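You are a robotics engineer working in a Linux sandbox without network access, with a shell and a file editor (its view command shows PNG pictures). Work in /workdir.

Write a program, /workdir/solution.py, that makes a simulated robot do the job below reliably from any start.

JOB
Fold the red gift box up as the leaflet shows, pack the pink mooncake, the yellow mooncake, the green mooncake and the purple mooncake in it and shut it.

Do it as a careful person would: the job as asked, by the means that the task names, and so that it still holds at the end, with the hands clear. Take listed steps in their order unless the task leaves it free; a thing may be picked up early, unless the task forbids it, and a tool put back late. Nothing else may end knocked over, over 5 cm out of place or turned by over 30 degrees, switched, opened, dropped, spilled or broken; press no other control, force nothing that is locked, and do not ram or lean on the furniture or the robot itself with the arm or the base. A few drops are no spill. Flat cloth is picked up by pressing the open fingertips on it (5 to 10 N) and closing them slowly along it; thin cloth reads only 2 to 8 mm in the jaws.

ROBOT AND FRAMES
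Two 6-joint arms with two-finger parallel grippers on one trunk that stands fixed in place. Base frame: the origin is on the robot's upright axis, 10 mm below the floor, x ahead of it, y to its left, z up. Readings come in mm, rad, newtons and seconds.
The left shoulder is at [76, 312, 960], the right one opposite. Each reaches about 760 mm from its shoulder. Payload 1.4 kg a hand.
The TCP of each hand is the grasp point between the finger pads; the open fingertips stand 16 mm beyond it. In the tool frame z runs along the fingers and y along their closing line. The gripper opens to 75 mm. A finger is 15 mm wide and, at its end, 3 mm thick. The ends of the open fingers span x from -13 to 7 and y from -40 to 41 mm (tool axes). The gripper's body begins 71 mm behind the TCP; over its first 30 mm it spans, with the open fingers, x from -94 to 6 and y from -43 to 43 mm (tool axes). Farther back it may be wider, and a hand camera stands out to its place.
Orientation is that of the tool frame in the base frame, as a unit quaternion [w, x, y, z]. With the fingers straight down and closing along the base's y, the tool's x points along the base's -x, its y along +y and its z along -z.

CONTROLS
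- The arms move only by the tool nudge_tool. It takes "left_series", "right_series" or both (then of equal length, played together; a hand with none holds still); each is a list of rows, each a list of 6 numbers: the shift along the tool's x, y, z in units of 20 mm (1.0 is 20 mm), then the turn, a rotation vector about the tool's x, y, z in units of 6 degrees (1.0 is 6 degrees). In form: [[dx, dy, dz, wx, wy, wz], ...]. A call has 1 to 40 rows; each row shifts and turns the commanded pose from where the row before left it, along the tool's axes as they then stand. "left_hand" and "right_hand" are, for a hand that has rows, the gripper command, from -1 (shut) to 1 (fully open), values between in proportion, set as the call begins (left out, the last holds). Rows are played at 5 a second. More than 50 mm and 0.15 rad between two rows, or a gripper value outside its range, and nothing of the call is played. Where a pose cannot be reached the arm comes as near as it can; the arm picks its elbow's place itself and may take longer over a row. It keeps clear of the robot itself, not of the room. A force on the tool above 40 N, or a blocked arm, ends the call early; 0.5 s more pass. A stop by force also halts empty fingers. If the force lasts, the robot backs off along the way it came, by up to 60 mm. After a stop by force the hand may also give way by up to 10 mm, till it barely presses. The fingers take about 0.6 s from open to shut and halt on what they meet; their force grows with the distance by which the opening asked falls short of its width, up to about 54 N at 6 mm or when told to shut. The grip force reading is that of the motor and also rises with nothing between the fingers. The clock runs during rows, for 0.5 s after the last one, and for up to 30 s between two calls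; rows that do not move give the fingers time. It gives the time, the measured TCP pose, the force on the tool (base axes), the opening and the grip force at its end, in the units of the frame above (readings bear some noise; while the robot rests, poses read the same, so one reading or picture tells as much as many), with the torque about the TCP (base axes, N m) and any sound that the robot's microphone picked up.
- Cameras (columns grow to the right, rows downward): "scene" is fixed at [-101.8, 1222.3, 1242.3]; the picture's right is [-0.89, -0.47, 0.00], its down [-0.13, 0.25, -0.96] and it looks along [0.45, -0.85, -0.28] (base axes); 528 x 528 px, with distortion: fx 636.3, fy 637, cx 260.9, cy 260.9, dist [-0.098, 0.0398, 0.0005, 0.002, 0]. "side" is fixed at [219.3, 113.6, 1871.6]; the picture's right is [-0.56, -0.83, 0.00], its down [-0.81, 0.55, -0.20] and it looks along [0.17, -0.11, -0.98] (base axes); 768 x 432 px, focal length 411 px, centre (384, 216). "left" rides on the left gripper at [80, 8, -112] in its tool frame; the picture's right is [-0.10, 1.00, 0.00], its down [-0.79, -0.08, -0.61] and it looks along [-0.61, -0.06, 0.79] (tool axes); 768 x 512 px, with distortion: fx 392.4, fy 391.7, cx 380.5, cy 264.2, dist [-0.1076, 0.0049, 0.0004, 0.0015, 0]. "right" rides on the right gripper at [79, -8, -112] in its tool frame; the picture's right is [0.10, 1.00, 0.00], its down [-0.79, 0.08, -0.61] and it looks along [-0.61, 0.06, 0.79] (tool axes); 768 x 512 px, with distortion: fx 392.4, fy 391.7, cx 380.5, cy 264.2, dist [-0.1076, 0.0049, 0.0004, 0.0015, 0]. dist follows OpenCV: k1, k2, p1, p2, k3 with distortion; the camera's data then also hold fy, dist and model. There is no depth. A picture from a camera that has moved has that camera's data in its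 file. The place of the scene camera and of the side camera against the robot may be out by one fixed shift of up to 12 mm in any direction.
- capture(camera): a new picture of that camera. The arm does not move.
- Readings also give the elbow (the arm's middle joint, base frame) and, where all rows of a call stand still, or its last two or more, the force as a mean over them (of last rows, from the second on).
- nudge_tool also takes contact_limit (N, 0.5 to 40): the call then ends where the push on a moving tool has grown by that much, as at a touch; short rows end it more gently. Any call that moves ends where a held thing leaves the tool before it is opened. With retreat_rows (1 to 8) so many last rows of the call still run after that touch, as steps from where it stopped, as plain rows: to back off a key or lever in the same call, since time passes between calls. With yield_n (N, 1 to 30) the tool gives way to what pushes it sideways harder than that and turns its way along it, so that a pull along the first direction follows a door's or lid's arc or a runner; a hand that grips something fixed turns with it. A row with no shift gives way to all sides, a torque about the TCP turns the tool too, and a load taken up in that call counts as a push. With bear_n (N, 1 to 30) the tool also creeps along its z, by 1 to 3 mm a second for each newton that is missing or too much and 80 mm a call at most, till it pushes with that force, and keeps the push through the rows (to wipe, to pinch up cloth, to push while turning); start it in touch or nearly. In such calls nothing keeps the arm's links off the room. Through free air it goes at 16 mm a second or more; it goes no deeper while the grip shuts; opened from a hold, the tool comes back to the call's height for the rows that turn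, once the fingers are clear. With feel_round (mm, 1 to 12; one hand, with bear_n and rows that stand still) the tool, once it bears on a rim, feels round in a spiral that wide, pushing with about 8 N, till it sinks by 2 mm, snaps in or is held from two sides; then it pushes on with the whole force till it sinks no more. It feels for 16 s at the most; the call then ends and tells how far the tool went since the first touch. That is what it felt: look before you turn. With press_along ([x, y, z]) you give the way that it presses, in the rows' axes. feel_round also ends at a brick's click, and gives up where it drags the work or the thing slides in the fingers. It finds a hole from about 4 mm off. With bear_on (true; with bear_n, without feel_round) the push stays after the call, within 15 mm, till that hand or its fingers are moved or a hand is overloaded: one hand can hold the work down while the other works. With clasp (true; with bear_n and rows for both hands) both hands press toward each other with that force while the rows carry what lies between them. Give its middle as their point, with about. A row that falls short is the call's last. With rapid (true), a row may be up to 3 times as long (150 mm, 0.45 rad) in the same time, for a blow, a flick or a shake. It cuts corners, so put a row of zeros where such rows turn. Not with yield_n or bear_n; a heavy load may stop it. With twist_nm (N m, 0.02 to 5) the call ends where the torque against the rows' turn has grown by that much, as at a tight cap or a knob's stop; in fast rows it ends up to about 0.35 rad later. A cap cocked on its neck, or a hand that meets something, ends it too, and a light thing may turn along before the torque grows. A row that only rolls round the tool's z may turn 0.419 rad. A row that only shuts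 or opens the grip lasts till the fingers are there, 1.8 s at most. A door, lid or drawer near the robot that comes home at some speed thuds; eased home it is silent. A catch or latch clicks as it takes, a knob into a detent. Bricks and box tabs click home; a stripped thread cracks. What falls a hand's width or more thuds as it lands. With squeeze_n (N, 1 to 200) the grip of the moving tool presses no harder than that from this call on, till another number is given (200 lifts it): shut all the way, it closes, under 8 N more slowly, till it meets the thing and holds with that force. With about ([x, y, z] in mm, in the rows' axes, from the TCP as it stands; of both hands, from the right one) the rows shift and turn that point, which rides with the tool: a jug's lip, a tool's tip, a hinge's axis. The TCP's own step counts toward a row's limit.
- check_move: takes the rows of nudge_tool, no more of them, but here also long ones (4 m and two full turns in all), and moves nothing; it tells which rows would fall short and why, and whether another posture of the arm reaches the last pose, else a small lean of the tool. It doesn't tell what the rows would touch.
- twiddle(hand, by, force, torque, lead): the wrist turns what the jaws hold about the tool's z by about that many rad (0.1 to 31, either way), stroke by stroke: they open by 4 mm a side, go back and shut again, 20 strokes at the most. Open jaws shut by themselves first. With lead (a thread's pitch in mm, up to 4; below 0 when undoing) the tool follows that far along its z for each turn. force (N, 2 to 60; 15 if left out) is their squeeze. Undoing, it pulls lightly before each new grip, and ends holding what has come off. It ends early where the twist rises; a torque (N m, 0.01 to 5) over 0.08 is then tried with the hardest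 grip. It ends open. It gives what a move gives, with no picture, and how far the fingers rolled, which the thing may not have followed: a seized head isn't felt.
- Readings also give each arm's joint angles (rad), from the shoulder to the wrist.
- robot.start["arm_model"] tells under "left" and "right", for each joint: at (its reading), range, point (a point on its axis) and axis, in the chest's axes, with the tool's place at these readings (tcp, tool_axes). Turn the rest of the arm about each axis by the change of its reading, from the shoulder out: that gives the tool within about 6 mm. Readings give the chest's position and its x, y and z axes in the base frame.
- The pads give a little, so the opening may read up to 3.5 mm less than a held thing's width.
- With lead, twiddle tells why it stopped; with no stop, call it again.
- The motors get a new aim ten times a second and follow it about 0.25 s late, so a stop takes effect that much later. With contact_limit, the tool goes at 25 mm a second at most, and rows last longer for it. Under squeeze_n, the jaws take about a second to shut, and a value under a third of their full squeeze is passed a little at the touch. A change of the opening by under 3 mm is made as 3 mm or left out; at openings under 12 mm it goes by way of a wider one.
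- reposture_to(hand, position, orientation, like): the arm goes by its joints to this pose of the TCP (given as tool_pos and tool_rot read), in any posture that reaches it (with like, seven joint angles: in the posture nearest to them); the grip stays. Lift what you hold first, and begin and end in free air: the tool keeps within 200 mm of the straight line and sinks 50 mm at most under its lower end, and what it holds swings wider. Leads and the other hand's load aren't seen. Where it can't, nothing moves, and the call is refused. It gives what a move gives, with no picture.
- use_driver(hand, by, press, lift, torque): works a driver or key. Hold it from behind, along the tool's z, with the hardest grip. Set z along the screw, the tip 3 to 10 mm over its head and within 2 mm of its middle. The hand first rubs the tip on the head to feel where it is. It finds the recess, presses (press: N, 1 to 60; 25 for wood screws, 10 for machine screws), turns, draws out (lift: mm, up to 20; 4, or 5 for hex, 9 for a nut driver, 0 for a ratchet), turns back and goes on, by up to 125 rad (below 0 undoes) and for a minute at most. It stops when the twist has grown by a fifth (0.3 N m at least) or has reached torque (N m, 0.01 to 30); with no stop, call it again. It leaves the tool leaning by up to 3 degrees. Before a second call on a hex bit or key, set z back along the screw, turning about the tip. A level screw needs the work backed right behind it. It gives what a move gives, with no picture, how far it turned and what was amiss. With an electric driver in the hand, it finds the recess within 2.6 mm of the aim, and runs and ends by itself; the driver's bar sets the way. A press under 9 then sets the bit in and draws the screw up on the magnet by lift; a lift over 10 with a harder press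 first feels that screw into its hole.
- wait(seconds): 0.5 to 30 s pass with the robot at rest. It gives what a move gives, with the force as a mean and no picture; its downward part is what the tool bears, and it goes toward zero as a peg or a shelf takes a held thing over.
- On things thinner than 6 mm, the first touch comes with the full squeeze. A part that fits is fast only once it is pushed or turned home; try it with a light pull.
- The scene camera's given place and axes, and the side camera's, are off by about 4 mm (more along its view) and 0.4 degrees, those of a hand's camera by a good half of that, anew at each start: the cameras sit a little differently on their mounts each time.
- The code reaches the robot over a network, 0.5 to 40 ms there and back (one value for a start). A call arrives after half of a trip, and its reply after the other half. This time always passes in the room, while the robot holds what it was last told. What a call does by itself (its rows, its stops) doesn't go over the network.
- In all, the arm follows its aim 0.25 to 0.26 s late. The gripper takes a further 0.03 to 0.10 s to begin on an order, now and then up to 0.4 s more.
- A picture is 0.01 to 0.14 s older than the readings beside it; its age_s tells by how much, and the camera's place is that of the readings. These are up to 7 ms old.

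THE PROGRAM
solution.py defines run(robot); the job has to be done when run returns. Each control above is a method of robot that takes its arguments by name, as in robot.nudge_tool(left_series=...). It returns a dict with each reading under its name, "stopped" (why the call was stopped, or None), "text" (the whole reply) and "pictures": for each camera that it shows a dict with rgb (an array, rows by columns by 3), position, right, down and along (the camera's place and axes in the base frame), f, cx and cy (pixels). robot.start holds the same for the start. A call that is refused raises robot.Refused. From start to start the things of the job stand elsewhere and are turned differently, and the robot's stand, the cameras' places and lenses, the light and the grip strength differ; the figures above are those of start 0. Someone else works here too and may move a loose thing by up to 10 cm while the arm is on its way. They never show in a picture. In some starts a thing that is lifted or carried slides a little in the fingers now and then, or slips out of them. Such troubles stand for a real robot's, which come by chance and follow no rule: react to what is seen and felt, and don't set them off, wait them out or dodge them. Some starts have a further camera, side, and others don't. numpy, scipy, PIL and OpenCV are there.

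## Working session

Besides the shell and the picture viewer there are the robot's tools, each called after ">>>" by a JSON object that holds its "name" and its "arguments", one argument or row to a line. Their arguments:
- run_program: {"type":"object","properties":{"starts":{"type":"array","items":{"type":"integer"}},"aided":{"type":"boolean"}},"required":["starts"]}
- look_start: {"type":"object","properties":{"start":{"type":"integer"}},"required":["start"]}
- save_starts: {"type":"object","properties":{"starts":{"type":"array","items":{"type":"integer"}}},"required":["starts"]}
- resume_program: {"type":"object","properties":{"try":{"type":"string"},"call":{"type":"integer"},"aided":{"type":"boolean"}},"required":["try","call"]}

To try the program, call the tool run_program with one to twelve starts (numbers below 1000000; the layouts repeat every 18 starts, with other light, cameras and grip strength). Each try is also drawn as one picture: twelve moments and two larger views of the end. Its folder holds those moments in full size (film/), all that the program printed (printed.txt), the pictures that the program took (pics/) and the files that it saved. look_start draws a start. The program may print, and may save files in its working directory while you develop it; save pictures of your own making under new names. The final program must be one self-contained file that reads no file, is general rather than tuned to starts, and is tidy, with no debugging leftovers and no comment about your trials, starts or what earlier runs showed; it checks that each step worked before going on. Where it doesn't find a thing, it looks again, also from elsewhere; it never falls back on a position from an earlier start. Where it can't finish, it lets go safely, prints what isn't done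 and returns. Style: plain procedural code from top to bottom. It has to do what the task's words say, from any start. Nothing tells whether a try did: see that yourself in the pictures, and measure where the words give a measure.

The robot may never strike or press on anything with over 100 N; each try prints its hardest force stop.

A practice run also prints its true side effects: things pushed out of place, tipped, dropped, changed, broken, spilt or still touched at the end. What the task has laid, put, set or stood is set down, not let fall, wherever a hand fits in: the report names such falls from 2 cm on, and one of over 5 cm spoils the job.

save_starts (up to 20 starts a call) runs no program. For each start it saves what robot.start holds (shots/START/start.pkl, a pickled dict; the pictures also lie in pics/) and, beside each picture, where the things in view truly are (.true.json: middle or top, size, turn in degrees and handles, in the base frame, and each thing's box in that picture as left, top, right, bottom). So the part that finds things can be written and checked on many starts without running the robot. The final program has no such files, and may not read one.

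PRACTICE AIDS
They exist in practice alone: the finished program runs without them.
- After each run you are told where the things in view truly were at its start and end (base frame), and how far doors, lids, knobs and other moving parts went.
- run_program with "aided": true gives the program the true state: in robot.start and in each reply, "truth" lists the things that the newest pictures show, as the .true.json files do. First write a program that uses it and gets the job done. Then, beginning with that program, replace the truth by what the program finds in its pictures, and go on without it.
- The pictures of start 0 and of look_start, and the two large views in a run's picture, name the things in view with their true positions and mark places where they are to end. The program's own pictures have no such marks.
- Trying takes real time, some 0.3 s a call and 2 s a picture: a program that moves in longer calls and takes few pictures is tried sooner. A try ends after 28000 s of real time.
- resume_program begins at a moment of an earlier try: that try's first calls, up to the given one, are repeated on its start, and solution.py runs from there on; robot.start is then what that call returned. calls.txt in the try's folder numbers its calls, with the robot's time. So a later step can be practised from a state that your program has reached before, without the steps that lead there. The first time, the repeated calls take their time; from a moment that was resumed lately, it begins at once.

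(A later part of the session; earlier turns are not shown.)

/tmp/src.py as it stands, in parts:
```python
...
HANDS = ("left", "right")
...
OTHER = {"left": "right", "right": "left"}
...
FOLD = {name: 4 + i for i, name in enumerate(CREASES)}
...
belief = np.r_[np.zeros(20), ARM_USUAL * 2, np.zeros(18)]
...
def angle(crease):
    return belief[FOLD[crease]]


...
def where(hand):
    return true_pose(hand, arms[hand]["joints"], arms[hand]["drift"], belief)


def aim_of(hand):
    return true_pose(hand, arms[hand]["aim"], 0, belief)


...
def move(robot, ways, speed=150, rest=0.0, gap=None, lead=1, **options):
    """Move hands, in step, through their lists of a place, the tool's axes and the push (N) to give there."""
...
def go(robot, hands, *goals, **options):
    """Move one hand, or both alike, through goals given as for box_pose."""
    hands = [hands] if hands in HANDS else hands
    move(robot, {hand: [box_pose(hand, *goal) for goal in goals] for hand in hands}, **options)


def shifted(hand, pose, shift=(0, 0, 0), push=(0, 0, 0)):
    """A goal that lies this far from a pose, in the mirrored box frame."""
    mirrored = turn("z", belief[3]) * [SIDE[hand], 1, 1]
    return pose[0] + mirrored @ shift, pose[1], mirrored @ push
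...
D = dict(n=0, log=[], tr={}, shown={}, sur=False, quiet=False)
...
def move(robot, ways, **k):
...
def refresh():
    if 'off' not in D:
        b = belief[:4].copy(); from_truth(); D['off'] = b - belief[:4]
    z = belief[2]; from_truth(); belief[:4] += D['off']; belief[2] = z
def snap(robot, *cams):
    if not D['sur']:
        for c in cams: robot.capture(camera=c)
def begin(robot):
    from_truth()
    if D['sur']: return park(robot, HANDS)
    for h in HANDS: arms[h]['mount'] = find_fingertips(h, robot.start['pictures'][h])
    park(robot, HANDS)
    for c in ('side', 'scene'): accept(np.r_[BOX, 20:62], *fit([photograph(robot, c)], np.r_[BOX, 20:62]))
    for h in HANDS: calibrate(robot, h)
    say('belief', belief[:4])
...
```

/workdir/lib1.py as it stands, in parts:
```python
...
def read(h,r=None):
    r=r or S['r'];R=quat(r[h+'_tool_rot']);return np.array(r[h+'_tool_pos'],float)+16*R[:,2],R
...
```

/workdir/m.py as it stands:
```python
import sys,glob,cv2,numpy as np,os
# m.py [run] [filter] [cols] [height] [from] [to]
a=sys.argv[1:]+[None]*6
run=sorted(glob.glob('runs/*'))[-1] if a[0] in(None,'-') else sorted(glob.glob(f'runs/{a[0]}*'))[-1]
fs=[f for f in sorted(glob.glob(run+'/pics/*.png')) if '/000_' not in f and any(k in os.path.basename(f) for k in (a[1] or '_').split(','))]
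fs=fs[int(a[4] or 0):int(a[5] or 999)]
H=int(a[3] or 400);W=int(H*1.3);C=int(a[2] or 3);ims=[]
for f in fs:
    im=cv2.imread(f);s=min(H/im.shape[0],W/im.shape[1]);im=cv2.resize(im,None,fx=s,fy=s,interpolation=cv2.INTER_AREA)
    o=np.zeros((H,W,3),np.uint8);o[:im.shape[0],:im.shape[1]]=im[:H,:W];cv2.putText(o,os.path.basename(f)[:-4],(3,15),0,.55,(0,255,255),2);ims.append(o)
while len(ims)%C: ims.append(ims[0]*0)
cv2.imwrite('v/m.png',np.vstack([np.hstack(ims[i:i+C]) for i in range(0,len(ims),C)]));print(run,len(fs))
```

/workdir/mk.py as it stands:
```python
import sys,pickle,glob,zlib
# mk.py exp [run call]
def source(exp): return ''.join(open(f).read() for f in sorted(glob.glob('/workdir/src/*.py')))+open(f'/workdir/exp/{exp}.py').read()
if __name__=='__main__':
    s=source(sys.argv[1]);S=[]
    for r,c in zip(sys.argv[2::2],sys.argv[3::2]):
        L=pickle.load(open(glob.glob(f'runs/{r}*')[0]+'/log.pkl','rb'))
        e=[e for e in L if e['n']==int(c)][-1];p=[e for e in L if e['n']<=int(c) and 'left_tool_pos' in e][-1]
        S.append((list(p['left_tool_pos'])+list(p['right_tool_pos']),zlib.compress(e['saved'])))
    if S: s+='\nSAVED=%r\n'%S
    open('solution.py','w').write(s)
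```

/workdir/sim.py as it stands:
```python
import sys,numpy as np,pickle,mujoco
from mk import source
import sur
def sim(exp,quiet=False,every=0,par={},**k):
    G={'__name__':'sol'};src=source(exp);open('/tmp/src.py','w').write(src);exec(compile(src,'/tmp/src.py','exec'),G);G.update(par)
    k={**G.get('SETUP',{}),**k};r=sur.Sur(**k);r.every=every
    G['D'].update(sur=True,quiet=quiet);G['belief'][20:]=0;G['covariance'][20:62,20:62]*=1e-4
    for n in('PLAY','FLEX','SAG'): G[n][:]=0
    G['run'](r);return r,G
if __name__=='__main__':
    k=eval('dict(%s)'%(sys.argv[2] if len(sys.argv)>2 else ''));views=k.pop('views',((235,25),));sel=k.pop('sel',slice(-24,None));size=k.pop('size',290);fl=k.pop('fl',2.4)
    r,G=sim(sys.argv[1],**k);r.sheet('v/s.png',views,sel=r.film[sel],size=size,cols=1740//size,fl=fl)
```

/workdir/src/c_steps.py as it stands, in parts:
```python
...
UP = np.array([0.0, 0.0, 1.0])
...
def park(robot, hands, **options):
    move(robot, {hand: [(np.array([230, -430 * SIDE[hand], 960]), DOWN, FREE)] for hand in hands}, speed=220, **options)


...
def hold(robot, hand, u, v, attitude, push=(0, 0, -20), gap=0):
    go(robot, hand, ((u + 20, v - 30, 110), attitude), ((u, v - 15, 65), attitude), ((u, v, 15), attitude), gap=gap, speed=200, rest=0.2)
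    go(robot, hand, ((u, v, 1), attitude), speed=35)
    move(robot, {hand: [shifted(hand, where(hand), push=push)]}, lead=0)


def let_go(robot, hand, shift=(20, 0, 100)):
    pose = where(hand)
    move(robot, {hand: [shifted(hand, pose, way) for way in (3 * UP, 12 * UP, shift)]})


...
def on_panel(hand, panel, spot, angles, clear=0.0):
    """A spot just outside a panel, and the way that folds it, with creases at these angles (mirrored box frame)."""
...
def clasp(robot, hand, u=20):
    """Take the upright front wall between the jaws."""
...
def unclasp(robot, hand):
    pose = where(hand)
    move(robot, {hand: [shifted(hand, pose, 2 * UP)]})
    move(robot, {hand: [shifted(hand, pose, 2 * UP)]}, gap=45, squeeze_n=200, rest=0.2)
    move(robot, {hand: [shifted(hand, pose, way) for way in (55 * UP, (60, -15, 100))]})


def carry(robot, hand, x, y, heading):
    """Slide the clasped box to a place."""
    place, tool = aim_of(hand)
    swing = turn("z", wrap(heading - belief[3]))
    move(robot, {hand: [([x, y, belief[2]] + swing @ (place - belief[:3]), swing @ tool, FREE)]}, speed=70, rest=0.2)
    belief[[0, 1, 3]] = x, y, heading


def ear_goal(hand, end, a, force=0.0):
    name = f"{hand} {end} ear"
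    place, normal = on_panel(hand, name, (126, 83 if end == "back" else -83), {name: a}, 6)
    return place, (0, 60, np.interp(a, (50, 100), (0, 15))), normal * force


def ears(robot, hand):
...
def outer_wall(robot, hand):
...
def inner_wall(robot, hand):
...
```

```bash
cd /workdir && cat src/c_steps.py
```

```text
# ---------------------------------------------------------------- getting ready

UP = np.array([0.0, 0.0, 1.0])
FREE = np.zeros(3)


def park(robot, hands, **options):
    move(robot, {hand: [(np.array([230, -430 * SIDE[hand], 960]), DOWN, FREE)] for hand in hands}, speed=220, **options)


def reset_arm(robot, hand):
    """Bring a hand that is in free air to its parking place by its joints, so that its command is known again."""
    place = np.array([230, -430 * SIDE[hand], 960.0])
    take_readings(robot.reposture_to(hand=hand, position=(place + TIP * UP).tolist(), orientation=[0, 0, 1, 0]))
    start_afresh(hand)
    arms[hand]["told"] = (place, DOWN)


def calibrate(robot, hand):
    free = np.r_[BOX, 20:62]
    for view in (((150, -20, 170), (0, 10, 10)), ((60, 0, 150), (50, 10, 10)), ((60, 80, 110), (10, 15, 25)),
                 ((130, 40, 70), (-30, 45, 0)), ((170, 0, 60), (0, 5, 10)), ((40, -50, 80), (90, 25, 0)),
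                 ((50, 0, 70), (80, 10, 20)), ((60, 0, 60), (0, 20, 15))):
        if joints_for(hand, *box_pose(hand, *view))[1] > 0.03:
            go(robot, hand, view, speed=220, rest=0.2, gap=0)
            shot = photograph(robot, hand)
            state, spread = fit([shot], free)
            if agreement(shot, state)[0] > 0.8:
                accept(free, state, spread)
    go(robot, hand, ((120, 0, 150), (0, 20, 15)), speed=220)
    park(robot, [hand])


def reach(hand, goals):
    return min(joints_for(hand, *box_pose(hand, *goal))[1] for goal in goals)


def hold(robot, hand, u, v, attitude, push=(0, 0, -20), gap=0):
    go(robot, hand, ((u + 20, v - 30, 110), attitude), ((u, v - 15, 65), attitude), ((u, v, 15), attitude), gap=gap, speed=200, rest=0.2)
    go(robot, hand, ((u, v, 1), attitude), speed=35)
    move(robot, {hand: [shifted(hand, where(hand), push=push)]}, lead=0)


def let_go(robot, hand, shift=(20, 0, 100)):
    pose = where(hand)
    move(robot, {hand: [shifted(hand, pose, way) for way in (3 * UP, 12 * UP, shift)]})


def curl(robot, hand, edge, inward, length, attitude, roll, squeeze):
    """Bend up a flap that lies flat: one finger pins the card past its crease, the other lifts its edge.

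    attitude(a) is the hand's attitude when it has rolled by a degrees over the pinning finger.
    """
    inward, gap = np.array([*inward, 0.0]), min(75, length + 19)
    middle, push = [*edge, 0] + (gap / 2 - 5.5) * inward, -(6 + 1.1 * squeeze) * UP
    along = shifted(hand, where(hand), push=inward)[2]
    go(robot, hand, (middle + 70 * UP, attitude(-2)), (middle + 14 * UP, attitude(-2)), gap=gap, rest=0.4)
    middle[:2] += (middle - in_box(hand))[:2] * 0.5
    go(robot, hand, (middle - UP, attitude(-2)), speed=30)
    middle = in_box(hand) * [1, 1, 0] + UP
    go(robot, hand, (middle, attitude(-3.5), push))
    for level in np.arange(-2.6, 1.5, 0.7):
        go(robot, hand, (middle, attitude(level), push))
        if np.cross(along, UP) @ arms[hand]["torque"] > -0.1:
            break
    go(robot, hand, (middle, attitude(level), push), gap=0, squeeze_n=squeeze, rest=0.6)
    pin = middle + (gap / 2 + 4) * inward
    for a in np.linspace(3, roll, int(roll / 7) + 1):
        push = push + 0.5 * (np.interp(a, (8, 16), (3, 5)) + along @ arms[hand]["force"]) * inward
        goal = pin + (arms[hand]["gap"] / 2 + 4) * (sin(a + 2) * UP - cos(a + 2) * inward), attitude(a), push - a / 10 * UP
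        if arms[hand]["gap"] < length - 4 or reach(hand, [goal]) < 0.02:
            break
        go(robot, hand, goal, rest=1.6 * (a == roll))
    move(robot, {hand: [(*aim_of(hand), -10 * UP)]}, gap=min(75, arms[hand]["gap"] + 6), squeeze_n=200)
    let_go(robot, hand, 50 * UP - 25 * inward)


def drag(robot, x, y, heading):
    """Slide the blank over the table under a fingertip of each hand."""
    swing, start = wrap(heading - belief[3]), belief[:3].copy()
    def way(hand, share, height=0.0, push=0.0):
        spot = lambda t: start + t * (np.r_[x, y, start[2]] - start) + turn("z", swing * (t - 0.5)) @ [0, -108 * SIDE[hand], 0]
        ahead = spot(share + 0.01) - spot(share)
        tool = turn("x", 35 * SIDE[hand]) @ turn("z", 90 * SIDE[hand]) @ DOWN
        return spot(share) + sole(tool) + (CARD + height) * UP, tool, push * (0.45 * ahead / (np.linalg.norm(ahead) + 1e-6) - UP)
    move(robot, {hand: [way(hand, 0, 120), way(hand, 0, 14)] for hand in HANDS}, gap=0, rest=0.2)
    move(robot, {hand: [way(hand, 0, -2), (*way(hand, 0)[:2], -9 * UP)] for hand in HANDS}, speed=35)
    move(robot, {hand: [way(hand, share, 0, 9) for share in np.linspace(0, 1, 7)] for hand in HANDS}, speed=70)
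    move(robot, {hand: [(*where(hand), -8 * UP), (*way(hand, 1, 4),), way(hand, 1, 120)] for hand in HANDS})


def on_panel(hand, panel, spot, angles, clear=0.0):
    """A spot just outside a panel, and the way that folds it, with creases at these angles (mirrored box frame)."""
    state = belief.copy()
    state[BOX] = 0
    state[[FOLD[name] for name in angles]] = list(angles.values())
    rotation, shift = panel_frames(state)[panel]
    mirror = np.array([SIDE[hand], 1, 1])
    return np.maximum((rotation @ (mirror * [*spot, -clear]) + shift) * mirror, (-999, -999, 0.5)), rotation[:, 2] * mirror


def front_wall(robot, hand):
    name, attitude = "front wall", (90, 25, 20)
    for _ in range(3):
        refresh()
        if angle(name) < 14:
            curl(robot, hand, (45, -122.7), (0, 1), 58.7, lambda a: (90, 3, -a), *((12, 10) if angle(name) < 1 else (35, 15)))
    refresh()
    if angle(name) < 10: return
    def edge(a, force):
        return on_panel(hand, name, (55, -122.7), {name: a})[0] + [0, 0, -12], attitude, (0, force, 0)
    def face(a, force):
        place, normal = on_panel(hand, name, (55, -110), {name: a}, 4)
        return place, (90, 30, np.interp(a, (80, 140), (20, 5))), normal * force
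    go(robot, hand, ((55, -135, 60), attitude), gap=0)
    hold(robot, OTHER[hand], 42, 15, (90, 40, 0), (0, -1, -24))
    start = max(angle(name), 14)
    go(robot, hand, (edge(start, 0)[0] + [0, -10, 12], attitude), rest=0.4)
    go(robot, hand, (edge(start, 0)[0] + [0, -8, 2], attitude), edge(start + 2, 2), edge(start + 4, 5), speed=35)
    go(robot, hand, *[edge(a, 5) for a in (30, 40, 55, 70)], *[face(a, 5.5) for a in (85, 100, 115, 130, 150)], speed=60, rest=4)
    go(robot, hand, *[face(a, 0) for a in (125, 100, 75, 60)], ((55, -105, 90), attitude), speed=100)
    let_go(robot, OTHER[hand], (100, 0, 120))


def back_wall(robot, hand):
    refresh()
    rake = next((r for r in (15, 25, 35) if reach(hand, [((88, 195, 24), (0, -40, r)), ((93, 195, 0), (0, 0, r))]) > 0.08), 42)
    say('rake', rake)
    curl(robot, hand, (126.6, 195), (-1, 0), 49, lambda a: (0, -a, rake), 36, 12)
    refresh()
    wing, name = hand + " lid wing", "back wall"
    if angle(wing) < 15: return
    def fork(a, force):
        place, normal = on_panel(hand, "lid", (80, 190), {name: a}, 1)
        return np.maximum(place, (0, 0, 4)), (0.8 * a, 67, np.interp(a, (0, 50), (10, 0))), normal * force, 37.5
    def behind(a, force, u=35):
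        place, normal = on_panel(hand, "lid", (u, 180), {name: a, "lid": 0}, 7)
        return place, (0, np.interp(a, (90, 160), (70, 35)), 0), normal * force
    go(robot, hand, ((160, 190, 50), (0, 67, 10), FREE, 37.5), gap=75)
    hold(robot, OTHER[hand], 45, -25, (90, 42, 10), (0, 0, -24))
    go(robot, hand, ((150, 190, 14), (0, 67, 10), FREE, 37.5), rest=.4)
    go(robot, hand, ((135, 190, 4), (0, 67, 10), FREE, 37.5), fork(0, 0), speed=35)
    snap(robot, 'scene', hand)
    go(robot, hand, *[fork(a, 3) for a in (5, 15, 30, 45, 60, 80, 100)], speed=80)
    snap(robot, 'scene', hand)
    go(robot, hand, fork(75, 0), fork(50, 0))
    move(robot, {hand: [shifted(hand, aim_of(hand), (80, -15, 20))]})
    let_go(robot, OTHER[hand], (80, 0, 60))
    refresh()
    start = angle(name) - 6
    go(robot, hand, behind(start, 0, 150), gap=0)
    hold(robot, OTHER[hand], 135, -18, (25, 50, 0), (0, 0, -24))
    go(robot, hand, behind(start, 0, 55), *[behind(a, 2.5) for a in (60, 90, 115, 135, 150)], speed=100, rest=4)
    snap(robot, 'scene', hand)
    go(robot, hand, *[behind(a, 0) for a in (125, 95, 70)], behind(70, 0, 170))
    let_go(robot, OTHER[hand], (60, 0, 120))


def press_crease(robot, hand, face):
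    """Press a wall that is bent far inward until its ears give a little, so that it springs back to upright."""
    go(robot, hand, face(140, 8), rest=0.2, speed=60)
    first = in_box(hand)[2]
    for force in np.arange(11, 25, 1.5):
        go(robot, hand, face(132 + force, force), rest=0.2)
        if in_box(hand)[2] < first - 6:
            break
    robot.wait(seconds=5)


def set_back(robot, hand):
    name = "back wall"
    def face(a, force, down=0, v=104, u=50):
        place, normal = on_panel(hand, name, (u, v), {name: a}, 5)
        return place, (0, np.interp(a, (100, 140), (68, 42)), 0), normal * force - down * UP
    start = angle(name) - 10
    go(robot, hand, face(90, 0, 0, 180, 190), face(start, 0, 0, 180, 160), gap=0)
    hold(robot, OTHER[hand], 135, -18, (25, 50, 0), (0, 0, -24))
    go(robot, hand, face(start, 0, 0, 180), face(90, 1.5, 0, 180), face(112, 2, 0, 178), speed=100)
    go(robot, hand, face(114, 1.5, 3, 170), face(125, 2, 4, 130), face(135, 2, 5, 110), speed=60)
    press_crease(robot, hand, lambda a, force: face(a, 3, force - 2))
    go(robot, hand, face(138, 2, 3), face(115, 0, 0, 125), face(95, 0, 0, 150), face(75, 0, 0, 170), face(75, 0, 0, 180, 170), speed=100)
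    let_go(robot, OTHER[hand], (60, 0, 120))


def set_front(robot, hand):
    name = "front wall"
    def face(a, force, down=0):
        place, normal = on_panel(hand, name, (50, -104), {name: a}, 4)
        return place, (90, 32, np.interp(a, (80, 140), (22, 10))), normal * force - down * UP
    away = (75, -115, 90), (90, 32, 22)
    go(robot, hand, away, gap=0)
    hold(robot, OTHER[hand], 45, 17, (90, 40, 0), (0, 0, -24), 20)
    go(robot, hand, face(angle(name) - 18, 0), rest=0.2)
    go(robot, hand, face(100, 1.5), face(120, 3), face(135, 5), speed=60)
    press_crease(robot, hand, face)
    go(robot, hand, face(138, 5), *[face(a, 0) for a in (120, 95, 65)], away, speed=100)
    let_go(robot, OTHER[hand], (80, -10, 100))


def between(a, marks, values):
    """Interpolate between tuples."""
    return np.array([np.interp(a, marks, column) for column in zip(*values)])


def clasp(robot, hand, u=20):
    """Take the upright front wall between the jaws."""
    attitude = (90, 28, 0)
    v = on_panel(hand, "front wall", (u, -115), {})[0][1]
    go(robot, hand, ((u + 30, v - 10, 120), attitude), ((u, v, 70), attitude), gap=45, speed=200, rest=0.2)
    go(robot, hand, ((u, -65, 24), attitude), speed=70)
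    go(robot, hand, ((u, -64, 24), attitude), gap=0, squeeze_n=25, rest=1.0)


def unclasp(robot, hand):
    pose = where(hand)
    move(robot, {hand: [shifted(hand, pose, 2 * UP)]})
    move(robot, {hand: [shifted(hand, pose, 2 * UP)]}, gap=45, squeeze_n=200, rest=0.2)
    move(robot, {hand: [shifted(hand, pose, way) for way in (55 * UP, (60, -15, 100))]})


def carry(robot, hand, x, y, heading):
    """Slide the clasped box to a place."""
    place, tool = aim_of(hand)
    swing = turn("z", wrap(heading - belief[3]))
    move(robot, {hand: [([x, y, belief[2]] + swing @ (place - belief[:3]), swing @ tool, FREE)]}, speed=70, rest=0.2)
    belief[[0, 1, 3]] = x, y, heading


def ear_goal(hand, end, a, force=0.0):
    name = f"{hand} {end} ear"
    place, normal = on_panel(hand, name, (126, 83 if end == "back" else -83), {name: a}, 6)
    return place, (0, 60, np.interp(a, (50, 100), (0, 15))), normal * force


def ears(robot, hand):
    other = OTHER[hand]
    move(robot, {other: [shifted(other, where(other), push=-15 * UP)]}, lead=0)
    belief[FOLD["front wall"]] = 90
    for end in ("front", "back"):
        start = ear_goal(hand, end, angle(f"{hand} {end} ear") - (45 if end == "front" else 25))[0] * [0, 1, 1]
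        go(robot, hand, ((230, 0, 90), (0, 60, 0)), gap=0)
        go(robot, hand, *[(start + way, (0, 60, 0)) for way in ((185, 0, 15), (122, 0, 3))], speed=100, rest=0.2)
        go(robot, hand, *[ear_goal(hand, end, a, 1.2) for a in (-10, 10, 30, 55, 80, 104)], speed=60, rest=3)
        go(robot, hand, *[ear_goal(hand, end, a) for a in (70, 40)], speed=100)
        move(robot, {hand: [shifted(hand, aim_of(hand), (60, 0, 20))]})


def outer_wall(robot, hand):
    name = hand + " outer wall"
    curl(robot, hand, (210.3, -5), (-1, 0), 57, lambda a: (0, -a, 22), 30, 11)
    refresh()
    if angle(name) + angle(hand + " wall top") + angle(hand + " inner wall") < 10: raise Unfinished('curl')
    def fork(a, force):
        place, normal = on_panel(hand, name, (150, -22), {name: a}, 2)
        return np.maximum(place, (0, -99, 3)), between(a, (0, 90), ((0, 67, 0), (0, 55, 20))), normal * force, 37.5
    go(robot, hand, ((235, -22, 50), (0, 67, 0), FREE, 37.5), gap=75)
    hold(robot, OTHER[hand], 35, -20, (0, 15, 22), (0, 0, -20))
    go(robot, hand, ((230, -22, 14), (0, 67, 0), FREE, 37.5), rest=.4)
    go(robot, hand, ((220, -22, 2), (0, 67, 0), FREE, 37.5), fork(0, 0), speed=35)
    go(robot, hand, *[fork(a, 3) for a in (5, 15, 30, 45, 60, 75, 90, 100)], speed=60, rest=2)
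    snap(robot, 'scene', hand)
    go(robot, hand, fork(70, 0), fork(35, 0), ((230, -22, 40), (0, 60, 10), FREE, 37.5))


def inner_wall(robot, hand):
    def tip(u, z, lean, push=FREE):
        return (u, -22, z), (0, lean, 22), push, -27
    go(robot, hand, tip(195, 70, 55), gap=52)
    go(robot, hand, tip(160, 60, 55), tip(125, 85, 45, (-1, 0, .5)), tip(92, 95, 30, (-2, 0, 0)), tip(72, 93, 20, (-3.5, 0, -1.5)),
       tip(55, 81, 12, (-2, 0, -3)), tip(47, 62, 8, (0, 0, -4)), tip(49, 42, 5, (0, 0, -4)), tip(56, 24, 3, (0, 0, -4)), speed=60)
    snap(robot, 'scene', *HANDS)
    let_go(robot, OTHER[hand], (10, -30, 110))
    for gap in (40, 25, 15, 0):
        go(robot, hand, ((85, -22, 22), (0, 0, 22), (0, 0, -2)), gap=gap, rest=0.6)
    snap(robot, 'scene', *HANDS)
    go(robot, hand, ((85, -22, 22), (0, 0, 22)), gap=40, rest=0.6)
    go(robot, hand, ((85, -40, 130), (0, 10, 22)))
```

>>> {"name": "resume_program", "arguments": {
  "try": "041_start2",
  "call": 161,
  "aided": true
}}

```text
start 2: the program ran to its end; ended at 381 s after 54 calls; force stops 0; side effects: none; picture: runs/043_start2/film.png
truly, at the start (base frame, mm): red gift box middle [308.0, 19.0, 747.0], turned -83.0 degrees; pink mooncake middle [507.0, -232.0, 758.0], turned -104.0 degrees; red gift box inside top [312.0, 19.0, 749.0], turned -83.0 degrees; yellow mooncake middle [612.0, -121.0, 758.0], turned -147.0 degrees; green mooncake middle [393.0, 332.0, 758.0], turned -173.0 degrees; purple mooncake middle [520.0, 343.0, 758.0], turned 131.0 degrees; red gift box right wall top middle [326.0, -130.0, 747.0], turned to 0.0 degrees (shut 90.0, open 0.0); red gift box right outer wall middle [322.0, -98.0, 747.0], turned to 0.0 degrees (shut 90.0, open 0.0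); red gift box right inner wall middle [330.0, -161.0, 747.0], turned to 0.0 degrees (shut 90.0, open 0.0); red gift box left inner wall middle [285.0, 199.0, 747.0], turned to 0.0 degrees (shut 90.0, open 0.0); red gift box left wall top middle [289.0, 168.0, 747.0], turned to 0.0 degrees (shut 90.0, open 0.0); red gift box right front ear middle [231.0, -105.0, 747.0], turned to -0.0 degrees (shut 90.0, open 0.0); red gift box left back ear middle [385.0, 143.0, 747.0], turned to 0.0 degrees (shut 90.0, open 0.0); red gift box left outer wall middle [293.0, 136.0, 747.0], turned to 0.0 degrees (shut 90.0, open 0.0); red gift box right back ear middle [413.0, -82.0, 747.0], turned to 0.0 degrees (shut 90.0, open 0.0); red gift box front wall middle [216.0, 7.0, 747.0], turned to 0.0 degrees (shut 90.0, open 0.0)
truly, at the end (base frame, mm): red gift box middle [415.0, 20.0, 747.0], turned -91.0 degrees; pink mooncake middle [507.0, -232.0, 758.0], turned -104.0 degrees; red gift box inside top [419.0, 20.0, 749.0], turned -91.0 degrees; yellow mooncake middle [612.0, -121.0, 758.0], turned -147.0 degrees; green mooncake middle [393.0, 332.0, 758.0], turned -173.0 degrees; purple mooncake middle [520.0, 343.0, 758.0], turned 131.0 degrees; red gift box left inner wall middle [418.0, 201.0, 748.0], turned to 0.0 degrees (shut 90.0, open 0.0); red gift box left wall top middle [417.0, 170.0, 747.0], turned to 0.1 degrees (shut 90.0, open 0.0); red gift box left front ear middle [375.0, 121.0, 776.0], turned to 55.9 degrees (shut 90.0, open 0.0); red gift box right inner wall middle [413.0, -162.0, 748.0], turned to -0.0 degrees (shut 90.0, open 0.0); red gift box left outer wall middle [417.0, 137.0, 747.0], turned to 0.1 degrees (shut 90.0, open 0.0); red gift box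 left lid wing middle [486.0, 117.0, 869.0], turned to 16.0 degrees (shut 90.0, open 0.0); red gift box right wall top middle [413.0, -130.0, 748.0], turned to 0.9 degrees (shut 90.0, open 0.0); red gift box right front ear middle [372.0, -81.0, 776.0], turned to 55.3 degrees (shut 90.0, open 0.0); red gift box right outer wall middle [414.0, -98.0, 747.0], turned to 0.2 degrees (shut 90.0, open 0.0); red gift box left back ear middle [496.0, 130.0, 773.0], turned to -22.9 degrees (shut 90.0, open 0.0)
truly, parts that move: red gift box right wall top turns from 90 (shut) to 0 (open) degrees: 0 at the start, 0 to 0.9 on the way, 0.9 at the end; red gift box right outer wall turns from 90 (shut) to 0 (open) degrees: 0 at the start, 0 to 0.2 on the way, 0.2 at the end; red gift box right inner wall turns from 90 (shut) to 0 (open) degrees: 0 at the start, 0 to 0 on the way, -0 at the end; red gift box left inner wall turns from 90 (shut) to 0 (open) degrees: 0 at the start, 0 to 0 on the way, 0 at the end; red gift box left wall top turns from 90 (shut) to 0 (open) degrees: 0 at the start, 0 to 0.1 on the way, 0.1 at the end; red gift box right front ear turns from 90 (shut) to 0 (open) degrees: -0 at the start, -27.9 to 100.9 on the way, 55.3 at the end; red gift box left back ear turns from 90 (shut) to 0 (open) degrees: 0 at the start, -48.8 to 0 on the way, -22.9 at the end; red gift box left outer wall turns from 90 (shut) to 0 (open) degrees: 0 at the start, 0 to 0.1 on the way, 0.1 at the end
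```

```bash
cd /workdir && ./o - && python3 m.py - side 2 432
```

```text
== runs/043_start2
162 clasp l(20 -72 70)e(2 -1 -1)F(2 -1 0)g45.4/0 BW=92 FW=82 GM=393,332,758/-173 L=5 LBE=-22 LFE=-12 LLW=16 PM=507,-232,758/-104 PM=520,343,758/131 RBE=-22 RFE=-12 RGB=392,-2,747/-83 YM=612,-121,758/-
163 clasp l(20 -65 24)e(2 -3 0)F(-1 0 1)g45.4/0  
164 clasp l(20 -64 24)e(0 -1 1)F(1 -2 1)g2.8/44 BW=89 FW=90 
165 carry l(48 -38 24)e(0 0 0)F(2 -2 0)g2.4/27 RGB=413,21,748/-90 
166 ears l(20 -64 24)e(2 -2 -2)F(-2 0 15)g2.4/26  
167 ears r(230 0 90)e(3 -4 -5)F(0 -2 0)  
168 move r(185 -102 35)e(0 -5 -2)F(1 1 -2)  
169 move r(122 -102 23)e(1 -5 -1)F(5 -1 5)  
170 move r(124 -77 20)e(-1 5 0)F(-1 -2 2) RFE=19 
171 move r(126 -63 20)e(-1 3 0)F(-1 -1 1) RFE=26 
172 move r(124 -49 20)e(0 2 1)F(1 -3 1) RFE=37 
173 move r(114 -34 20)e(-1 2 3)F(1 -2 1) RFE=57 
174 move r(98 -25 20)e(1 -11 -3)F(2 1 -1) RFE=71 
175 move r(81 -23 20)e(0 -1 -1)F(2 1 -2) RFE=101 
176 move r(105 -28 20)e(0 9 0)F(0 -2 0) RFE=70 
177 move r(120 -42 20)e(-1 7 -1)F(-1 -2 2) RFE=55 
178 ears r(180 -43 40)e(0 5 -3)F(0 0 -2)  
179 ears r(230 0 90)e(0 7 -1)F(-2 -2 2)  
180 move r(185 98 34)e(1 0 2)F(-1 -4 0)  
181 move r(122 98 22)e(-1 -6 -7)F(1 3 -1) BW=82 RBE=-46 
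182 move r(124 77 20)e(-1 -8 -7)F(1 4 -2) RBE=-28 
183 move r(126 63 20)e(-2 -7 -6)F(-1 3 -2) RBE=-23 
184 move r(124 49 21)e(-2 -8 -5)F(1 3 -2)  
185 move r(114 34 21)e(-3 -9 -2)F(0 2 -2)  
186 move r(98 25 21)e(-2 -14 -4)F(0 1 -2)  
187 move r(81 23 21)e(-3 -1 0)F(0 2 -2)  
188 move r(105 28 21)e(-1 15 4)F(0 -2 1)  
189 move r(120 43 21)e(0 3 1)F(0 -4 2)  
190 ears r(180 43 41)e(0 4 -2)F(0 -2 0)  
191 unclasp l(22 -67 24)e(-2 2 0)F(-1 2 2)g2.4/27  
192 unclasp l(22 -67 24)e(3 -3 -3)F(0 1 -1)g44.2/0 FW=87 
193 unclasp l(82 -82 122)e(-2 3 1)F(0 1 0)g44.2/0  
196 clasp r(20 -66 70)e(1 0 -1)F(2 -2 0)g45.2/0  
197 clasp r(20 -65 24)e(2 -3 0)F(1 0 1)g45.2/0  
198 clasp r(20 -64 24)e(0 1 1)F(1 -2 0)g4.6/0 FW=90 
199 carry r(22 -65 24)e(0 1 -1)F(-2 1 0)g2.4/27  
200 ears r(22 -66 23)e(2 -3 -3)F(-1 1 12)g2.4/27  
201 ears l(230 0 90)e(3 -3 -4)F(-2 -2 2)  
202 ears l(122 -102 23)e(1 -7 -2)F(6 1 -1)  
203 ears l(81 -23 20)e(1 -3 -1)F(1 3 -1) LFE=102 
204 ears l(120 -42 20)e(0 7 -2)F(-1 -1 1) LFE=56 
205 ears l(180 -43 40)e(1 6 -1)F(-1 -1 1)  
206 ears l(230 0 90)e(1 1 0)F(-2 -3 1)  
207 ears l(122 100 19)e(1 -5 -6)F(2 3 -1) LBE=-46 
208 ears l(81 26 25)e(-1 -3 -1)F(1 2 -2) LBE=-23 
209 ears l(120 45 23)e(1 9 -1)F(-1 -2 0)  
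210 ears l(180 45 43)e(2 5 1)F(-1 -3 0)  
211 unclasp r(24 -70 22)e(-2 5 1)F(0 0 1)g2.4/27  
212 unclasp r(24 -70 22)e(0 1 1)F(-1 2 0)g44.4/0 FW=88 
213 unclasp r(84 -85 120)e(-3 3 0)F(-1 1 1)g44.4/0  
END t=0 BW=82 FW=88 GM=393,332,758/-173 L=5 LBE=-23 LFE=56 LLW=16 PM=507,-232,758/-104 PM=520,343,758/131 RBE=-23 RFE=55 RGB=415,20,747/-91 RWT=1 TF=1 YM=612,-121,758/-147
runs/043_start2 3
```

View /workdir/runs/043_start2/film.png

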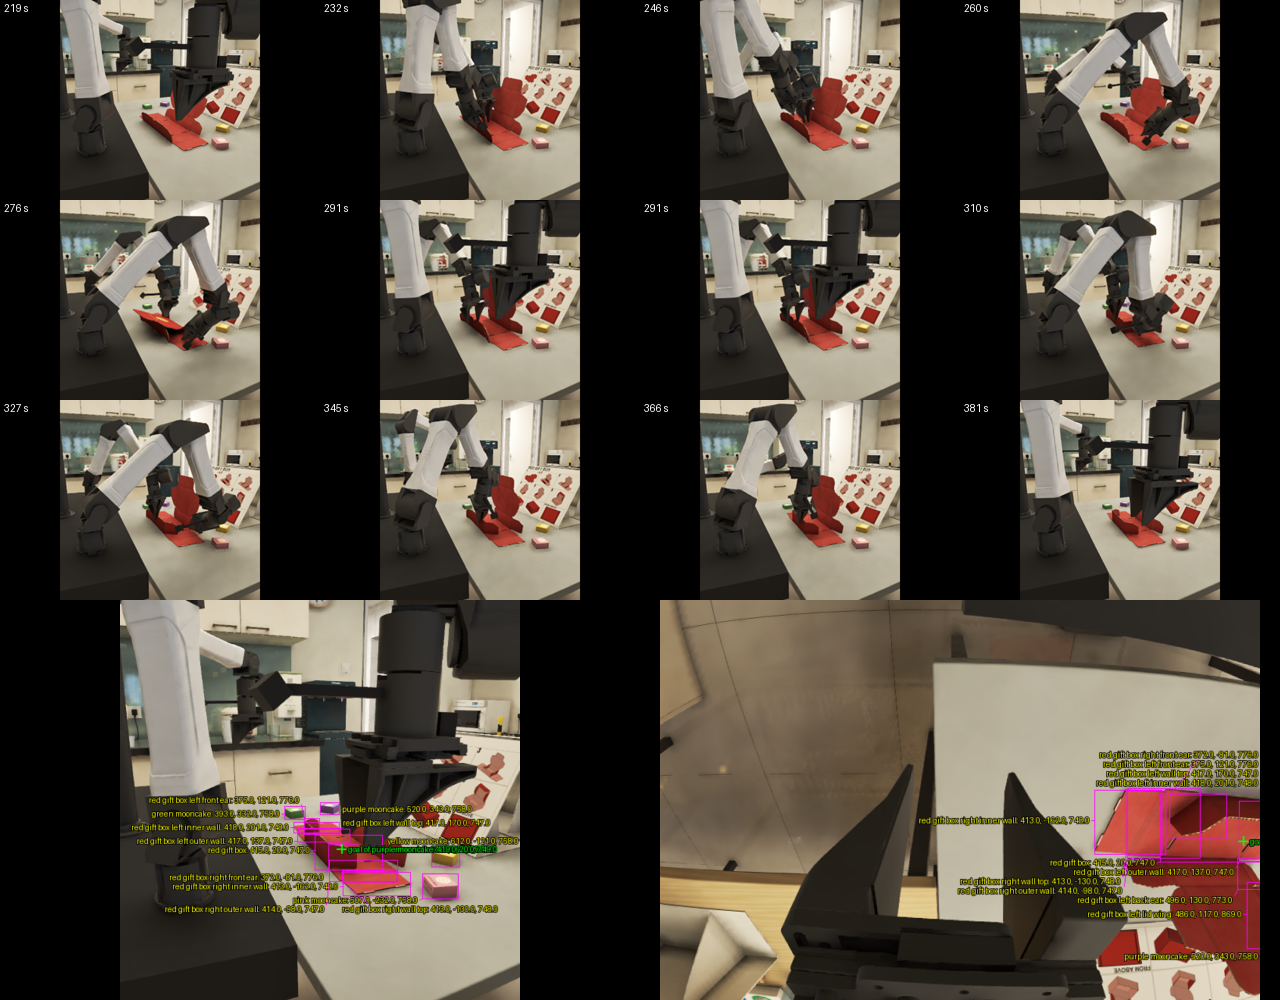

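```bash
cd /workdir
python3 - <<'E'
import re
s=open('src/c_steps.py').read()
i=s.index('def clasp(');j=s.index('def unclasp')
s=s[:i]+'''def clasp(robot, hand, u=45):
    """Take the upright front wall between the jaws."""
    attitude = (90, 36, 0)
    v = on_panel(hand, "front wall", (u, -115), {})[0][1]
    go(robot, hand, ((u + 30, v - 10, 130), attitude), ((u, v, 70), attitude), gap=45, speed=200, rest=0.2)
    go(robot, hand, ((u, -65, 26), attitude), speed=70)
    go(robot, hand, ((u, -64, 26), attitude), gap=0, squeeze_n=25, rest=1.0)
    belief[FOLD["front wall"]] = 90


'''+s[j:]
i=s.index('def ears(');j=s.index('def outer_wall')
s=s[:i]+'''def bear_down(robot, hand, force=15):
    move(robot, {hand: [shifted(hand, where(hand), push=-force * UP)]}, lead=0)


def ear(robot, hand, end):
    start = ear_goal(hand, end, angle(f"{hand} {end} ear"))[0][1]
    start += (start - 64 * np.sign(start)) * 0.5 + 16 * np.sign(start)
    go(robot, hand, ((215, start, 80), (0, 60, 0)), gap=0)
    go(robot, hand, ((185, start, 32), (0, 60, 0)), ((122, start, 23), (0, 60, 0)), speed=100, rest=0.2)
    go(robot, hand, *[ear_goal(hand, end, a, 1.2) for a in (-10, 10, 30, 55, 80, 104)], speed=60, rest=3)
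    go(robot, hand, *[ear_goal(hand, end, a) for a in (70, 40)], speed=100)
    move(robot, {hand: [shifted(hand, aim_of(hand), (60, 0, 20))]})


def right_back_wall(robot, hand):
    def face(a, force, u=45):
        place, normal = on_panel(hand, "back wall", (u, 175), {"back wall": a}, 5)
        return place, (0, 66, 0), normal * force
    start = angle("back wall") - 12
    go(robot, hand, ((200, 70, 150), (0, 60, 0)), face(start, 0, 160), face(start, 0), gap=0)
    go(robot, hand, face(90, 1), face(99, 2), speed=50, rest=2)
    go(robot, hand, face(80, 0), face(80, 0, 160), ((200, 70, 150), (0, 60, 0)), speed=100)


'''+s[j:]
s=s.replace("    hold(robot, OTHER[hand], 35, -20, (0, 15, 22), (0, 0, -20))\n","")
s=s.replace("    let_go(robot, OTHER[hand], (10, -30, 110))\n","")
open('src/c_steps.py','w').write(s)
E
cat > exp/h2.py <<'E'
SETUP=dict(pose=(392,0,-83),ang={'front wall':84,'back wall':90,'lid':5,'left lid wing':18,'left back ear':-22,'left front ear':-15})
def main(robot):
    if D['sur']: begin(robot)
    h='right';o='left'
    refresh();clasp(robot,o);carry(robot,o,412,25,-90);bear_down(robot,o);refresh()
    ear(robot,h,'back');ear(robot,h,'front');refresh()
    outer_wall(robot,h);refresh()
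    go(robot,h,((230,0,120),(0,60,0)))
    right_back_wall(robot,h);refresh()
    D['split']=('inner_wall',)
    go(robot,h,((230,-22,110),(0,55,22)))
    inner_wall(robot,h);unclasp(robot,o);park(robot,HANDS);snap(robot,'side')
E
python3 mk.py h2 041 161; timeout 500 python3 sim.py h2 2>&1 | cut -c1-170 | grep -v "[0-9)]  $" | tail -50
```

```text
9 ear r(81 23 20)e(0 2 0)F(2 1 -1) RBE=96 RGB=418,28,741/-89 Lf0~FW Lf1~FW Lf2~FW Lf3~FW Rf0~RBE
10 ear r(120 42 20)e(0 2 -1)F(0 1 1) RBE=54 Lf0~FW Lf1~FW Lf2~FW Lf3~FW Rf0~RBE
11 ear r(180 42 40)e(0 2 0)F(0 0 1)  Lf0~FW Lf1~FW Lf2~FW Lf3~FW
12 ear r(215 -89 80)e(-1 -1 1)F(0 -1 0)  Lf0~FW Lf1~FW Lf2~FW Lf3~FW
13 ear r(122 -89 23)e(1 -2 -1)F(1 -1 1)  Lf0~FW Lf1~FW Lf2~FW Lf3~FW Rf1~RFE
14 ear r(81 -23 20)e(2 -5 -2)F(3 0 0) RFE=94 RGB=419,31,741/-88 Lf0~FW Lf1~FW Lf2~FW Lf3~FW Rf1~RFE Rf0~RFE
15 ear r(120 -42 20)e(0 2 -1)F(0 0 1) RFE=52 Lf0~FW Lf1~FW Lf2~FW Lf3~FW Rf0~RFE
16 ear r(180 -42 40)e(0 2 0)F(0 -1 0)  Lf0~FW Lf1~FW Lf2~FW Lf3~FW
17 curl r(178 -5 14)e(0 -2 -2)F(1 -1 0)  Lf0~FW Lf1~FW Lf2~FW Lf3~FW Rf3~RLW
18 curl r(179 -4 -1)e(0 -4 3)F(-2 -2 10)  Lf0~FW Lf1~FW Lf2~FW Lf3~FW Rf3~RLW Rf0~table
19 curl r(178 -8 1)e(0 0 2)F(-3 0 19)  Rf0~table Lf0~FW Lf1~FW Lf2~FW Lf3~FW
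20 curl r(178 -8 1)e(0 0 1)F(-2 1 17)  Rf0~table Lf0~FW Lf1~FW Lf2~FW Lf3~FW Rf0~ROW
21 curl r(178 -8 1)e(0 0 1)F(-2 0 16)  Rf0~table Lf0~FW Lf1~FW Lf2~FW Lf3~FW Rf0~ROW
22 curl r(178 -8 1)e(0 0 1)F(3 -2 24)  Rf0~table Lf0~FW Lf1~FW Lf2~FW Lf3~FW Rf0~ROW
23 curl r(178 -8 1)e(-2 0 1)F(4 -1 21)g67.1/11  Lf0~FW Lf1~FW Lf2~FW Lf3~FW Rf0~ROW Rf0~table Rf0~RIW
24 curl r(174 -8 4)e(3 0 0)F(3 0 21)g66.3/11 RIW=2 RWT=3 Lf0~FW Lf1~FW Lf2~FW Lf3~FW Rf0~ROW Rf0~RIW
25 curl r(173 -8 9)e(4 0 0)F(2 0 22)g65.4/11 RIW=6 RWT=7 Lf0~FW Lf1~FW Lf2~FW Lf3~FW Rf0~ROW Rf0~RIW Rf3~RFE
26 curl r(172 -8 13)e(6 0 -1)F(6 1 20)g64.3/11 RFE=59 RIW=10 RWT=10 Lf0~FW Lf1~FW Lf2~FW Lf3~FW Rf0~ROW Rf0~RIW Rf3~RFE Rf3~RLW
27 curl r(169 -8 16)e(9 0 -2)F(7 1 20)g58.7/11 RFE=66 RGB=419,28,741/-88 RIW=17 Lf0~FW Lf1~FW Lf2~FW Lf3~FW Rf3~RFE Rf0~ROW Rf0~RIW Rf3~RLW Rf2~RBE Rf0~RWT
28 curl r(165 -8 19)e(16 -2 -1)F(7 1 22)g51.3/11 RFE=73 RIW=29 RWT=5 Lf0~FW Lf1~FW Lf2~FW Lf3~FW Rf3~RFE Rf0~RWT Rf0~RIW Rf2~RBE Rf3~RLW Rf3~RBE
29 curl r(165 -8 19)e(12 -1 1)F(6 -4 15)g55.2/6 BW=92 L=3 RBE=56 RFE=78 RIW=15 RLW=-4 RWT=1 Lf0~FW Lf1~FW Lf2~FW Lf3~FW Rf0~RIW Rbody0~RFE Rf3~RFE Rf3~RLW Rf2~RBE Rf3~RBE
30 let_go r(202 -9 70)e(1 -1 1)F(0 -1 1)g57.3/0 BW=89 L=5 RBE=54 RFE=52 RLW=-1 Lf0~FW Lf1~FW Lf2~FW Lf3~FW Rf3~RFE Rf3~RLW Rf2~RBE Rf3~RBE
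31 outer_w r(220 -22 85)e(1 1 -2)F(0 0 0)  Lf0~FW Lf1~FW Lf2~FW Lf3~FW Rf3~RLW
32 outer_w r(215 -22 49)e(0 -2 -2)F(0 2 -1)  Lf0~FW Lf1~FW Lf2~FW Lf3~FW
33 outer_w r(135 -22 38)e(2 -2 -2)F(1 0 -1) RIW=17 ROW=4 RWT=3 Lf0~FW Lf1~FW Lf2~FW Lf3~FW Rf1~RIW Rf2~RIW Rf3~RIW Rf0~RIW Rf0~RWT
34 outer_w r(58 -22 93)e(50 15 -46)F(15 0 -2) LOW=4 RGB=425,46,747/-86t3 RIW=24 ROW=8 RWT=16 Lf0~FW Lf1~FW Lf2~FW Lf3~FW Rf0~RIW Rf1~RIW Rf0~RWT Rf2~RIW Rf3~RIW
35 outer_w r(211 -22 72)e(1 2 -2)F(2 -1 -1) RGB=422,42,748/-87t4 RIW=15 ROW=-1 RWT=5 Lf0~FW Lf1~FW Lf2~FW Lf3~FW Rf0~RWT Rf0~RIW Rf1~RIW Rf2~RIW Rf3~RIW
36 main r(230 0 120)e(0 3 -1)F(-1 0 0) FW=88 Lf0~FW Lf1~FW Lf2~FW Lf3~FW
37 right_b r(45 92 109)e(0 -2 1)F(0 -1 0)  Lf0~FW Lf1~FW Lf2~FW Lf3~FW
38 right_b r(45 52 112)e(1 -4 -2)F(2 2 0) BW=98 L=8 RGB=420,39,746/-88t2 ROW=-7 Lf0~FW Lf1~FW Lf2~FW Lf3~FW Rf0~L
39 right_b r(200 70 150)e(-1 -1 0)F(1 0 0) BW=90 L=5 LOW=2 ROW=-1 Lf0~FW Lf1~FW Lf2~FW Lf3~FW Rf0~L
40 main r(230 -22 110)e(-1 -3 0)F(1 0 0)  Lf0~FW Lf1~FW Lf2~FW Lf3~FW
41 inner_w r(210 -22 48)e(0 -2 -1)F(0 -1 0)g52.0/0 RGB=420,37,743/-89t1 Lf0~FW Lf1~FW Lf2~FW Lf3~FW
42 move r(175 -22 38)e(1 -3 -2)F(0 1 0)g52.0/0 ROW=1 Lf0~FW Lf1~FW Lf2~FW Lf3~FW Rf0~RIW Rf1~RIW
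43 move r(144 -22 66)e(9 1 -8)F(3 0 -3)g52.4/2 RIW=27 ROW=7 RWT=21 Lf0~FW Lf1~FW Lf2~FW Lf3~FW Rf0~RIW Rf1~RIW Rf2~RIW
44 move r(115 -22 81)e(7 -2 -6)F(3 -1 -1)g52.4/2 RIW=29 RWT=61 Lf0~FW Lf1~FW Lf2~FW Lf3~FW Rf0~RIW
45 move r(97 -22 84)e(-16 -2 3)F(1 0 0)g52.0/0 RIW=15 ROW=-1 RWT=35 Lf0~FW Lf1~FW Lf2~FW Lf3~FW Rf0~RIW
46 move r(81 -22 75)e(-7 -7 -6)F(0 -2 0)g52.0/0  Lf0~FW Lf1~FW Lf2~FW Lf3~FW
47 move r(74 -22 58)e(3 -9 -9)F(-1 0 1)g51.9/0 RFE=45 Lf0~FW Lf1~FW Lf2~FW Lf3~FW Rf0~RFE
48 move r(76 -22 40)e(1 -4 -6)F(1 1 0)g51.9/0 LOW=0 RFE=42 Lf0~FW Lf1~FW Lf2~FW Lf3~FW Rf0~RFE Rf1~RFE Rf2~RFE
49 move r(83 -22 23)e(3 0 -3)F(0 1 3)g52.0/0 RFE=33 Lf0~FW Lf1~FW Lf2~FW Lf3~FW Rf1~RFE Rf2~RFE
50 inner_w r(85 -22 22)e(3 3 -2)F(0 1 1)g40.0/0 RFE=42 RGB=418,35,741/-89 Lf0~FW Lf1~FW Lf2~FW Lf3~FW Rf2~RFE
51 inner_w r(85 -22 22)e(4 3 -2)F(0 0 1)g25.0/0 RFE=46 Lf0~FW Lf1~FW Lf2~FW Lf3~FW Rf2~RFE Rf3~RFE
52 inner_w r(85 -22 22)e(4 2 -3)F(0 -1 0)g15.0/0 RFE=48 Lf0~FW Lf1~FW Lf2~FW Lf3~FW Rf3~RFE
53 inner_w r(85 -22 22)e(5 1 -4)F(0 -1 0) RFE=52 Lf0~FW Lf1~FW Lf2~FW Lf3~FW Rf3~RFE
54 inner_w r(85 -22 22)e(1 1 -2)F(-1 1 1)g39.9/0 RFE=41 Lf0~FW Lf1~FW Lf2~FW Lf3~FW Rf3~RFE Rf2~RFE
55 inner_w r(85 -40 130)e(0 2 2)F(0 0 0)g40.0/0 RFE=52 Lf0~FW Lf1~FW Lf2~FW Lf3~FW Rf2~RFE
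56 unclasp l(48 -67 22)e(0 0 -1)F(1 -1 1)g2.3/25  Lf0~FW Lf1~FW Lf2~FW Lf3~FW
57 unclasp l(48 -67 22)e(1 0 -1)F(0 0 0)g44.7/0 FW=84 Lf0~FW Lf1~FW Lf2~FW Lf3~FW
END t=103 BW=90 FW=84 L=5 LBE=-10 LFE=-10 LLW=18 RBE=54 RFE=52 RGB=420,34,741/-89 RIW=15 RWT=35
```

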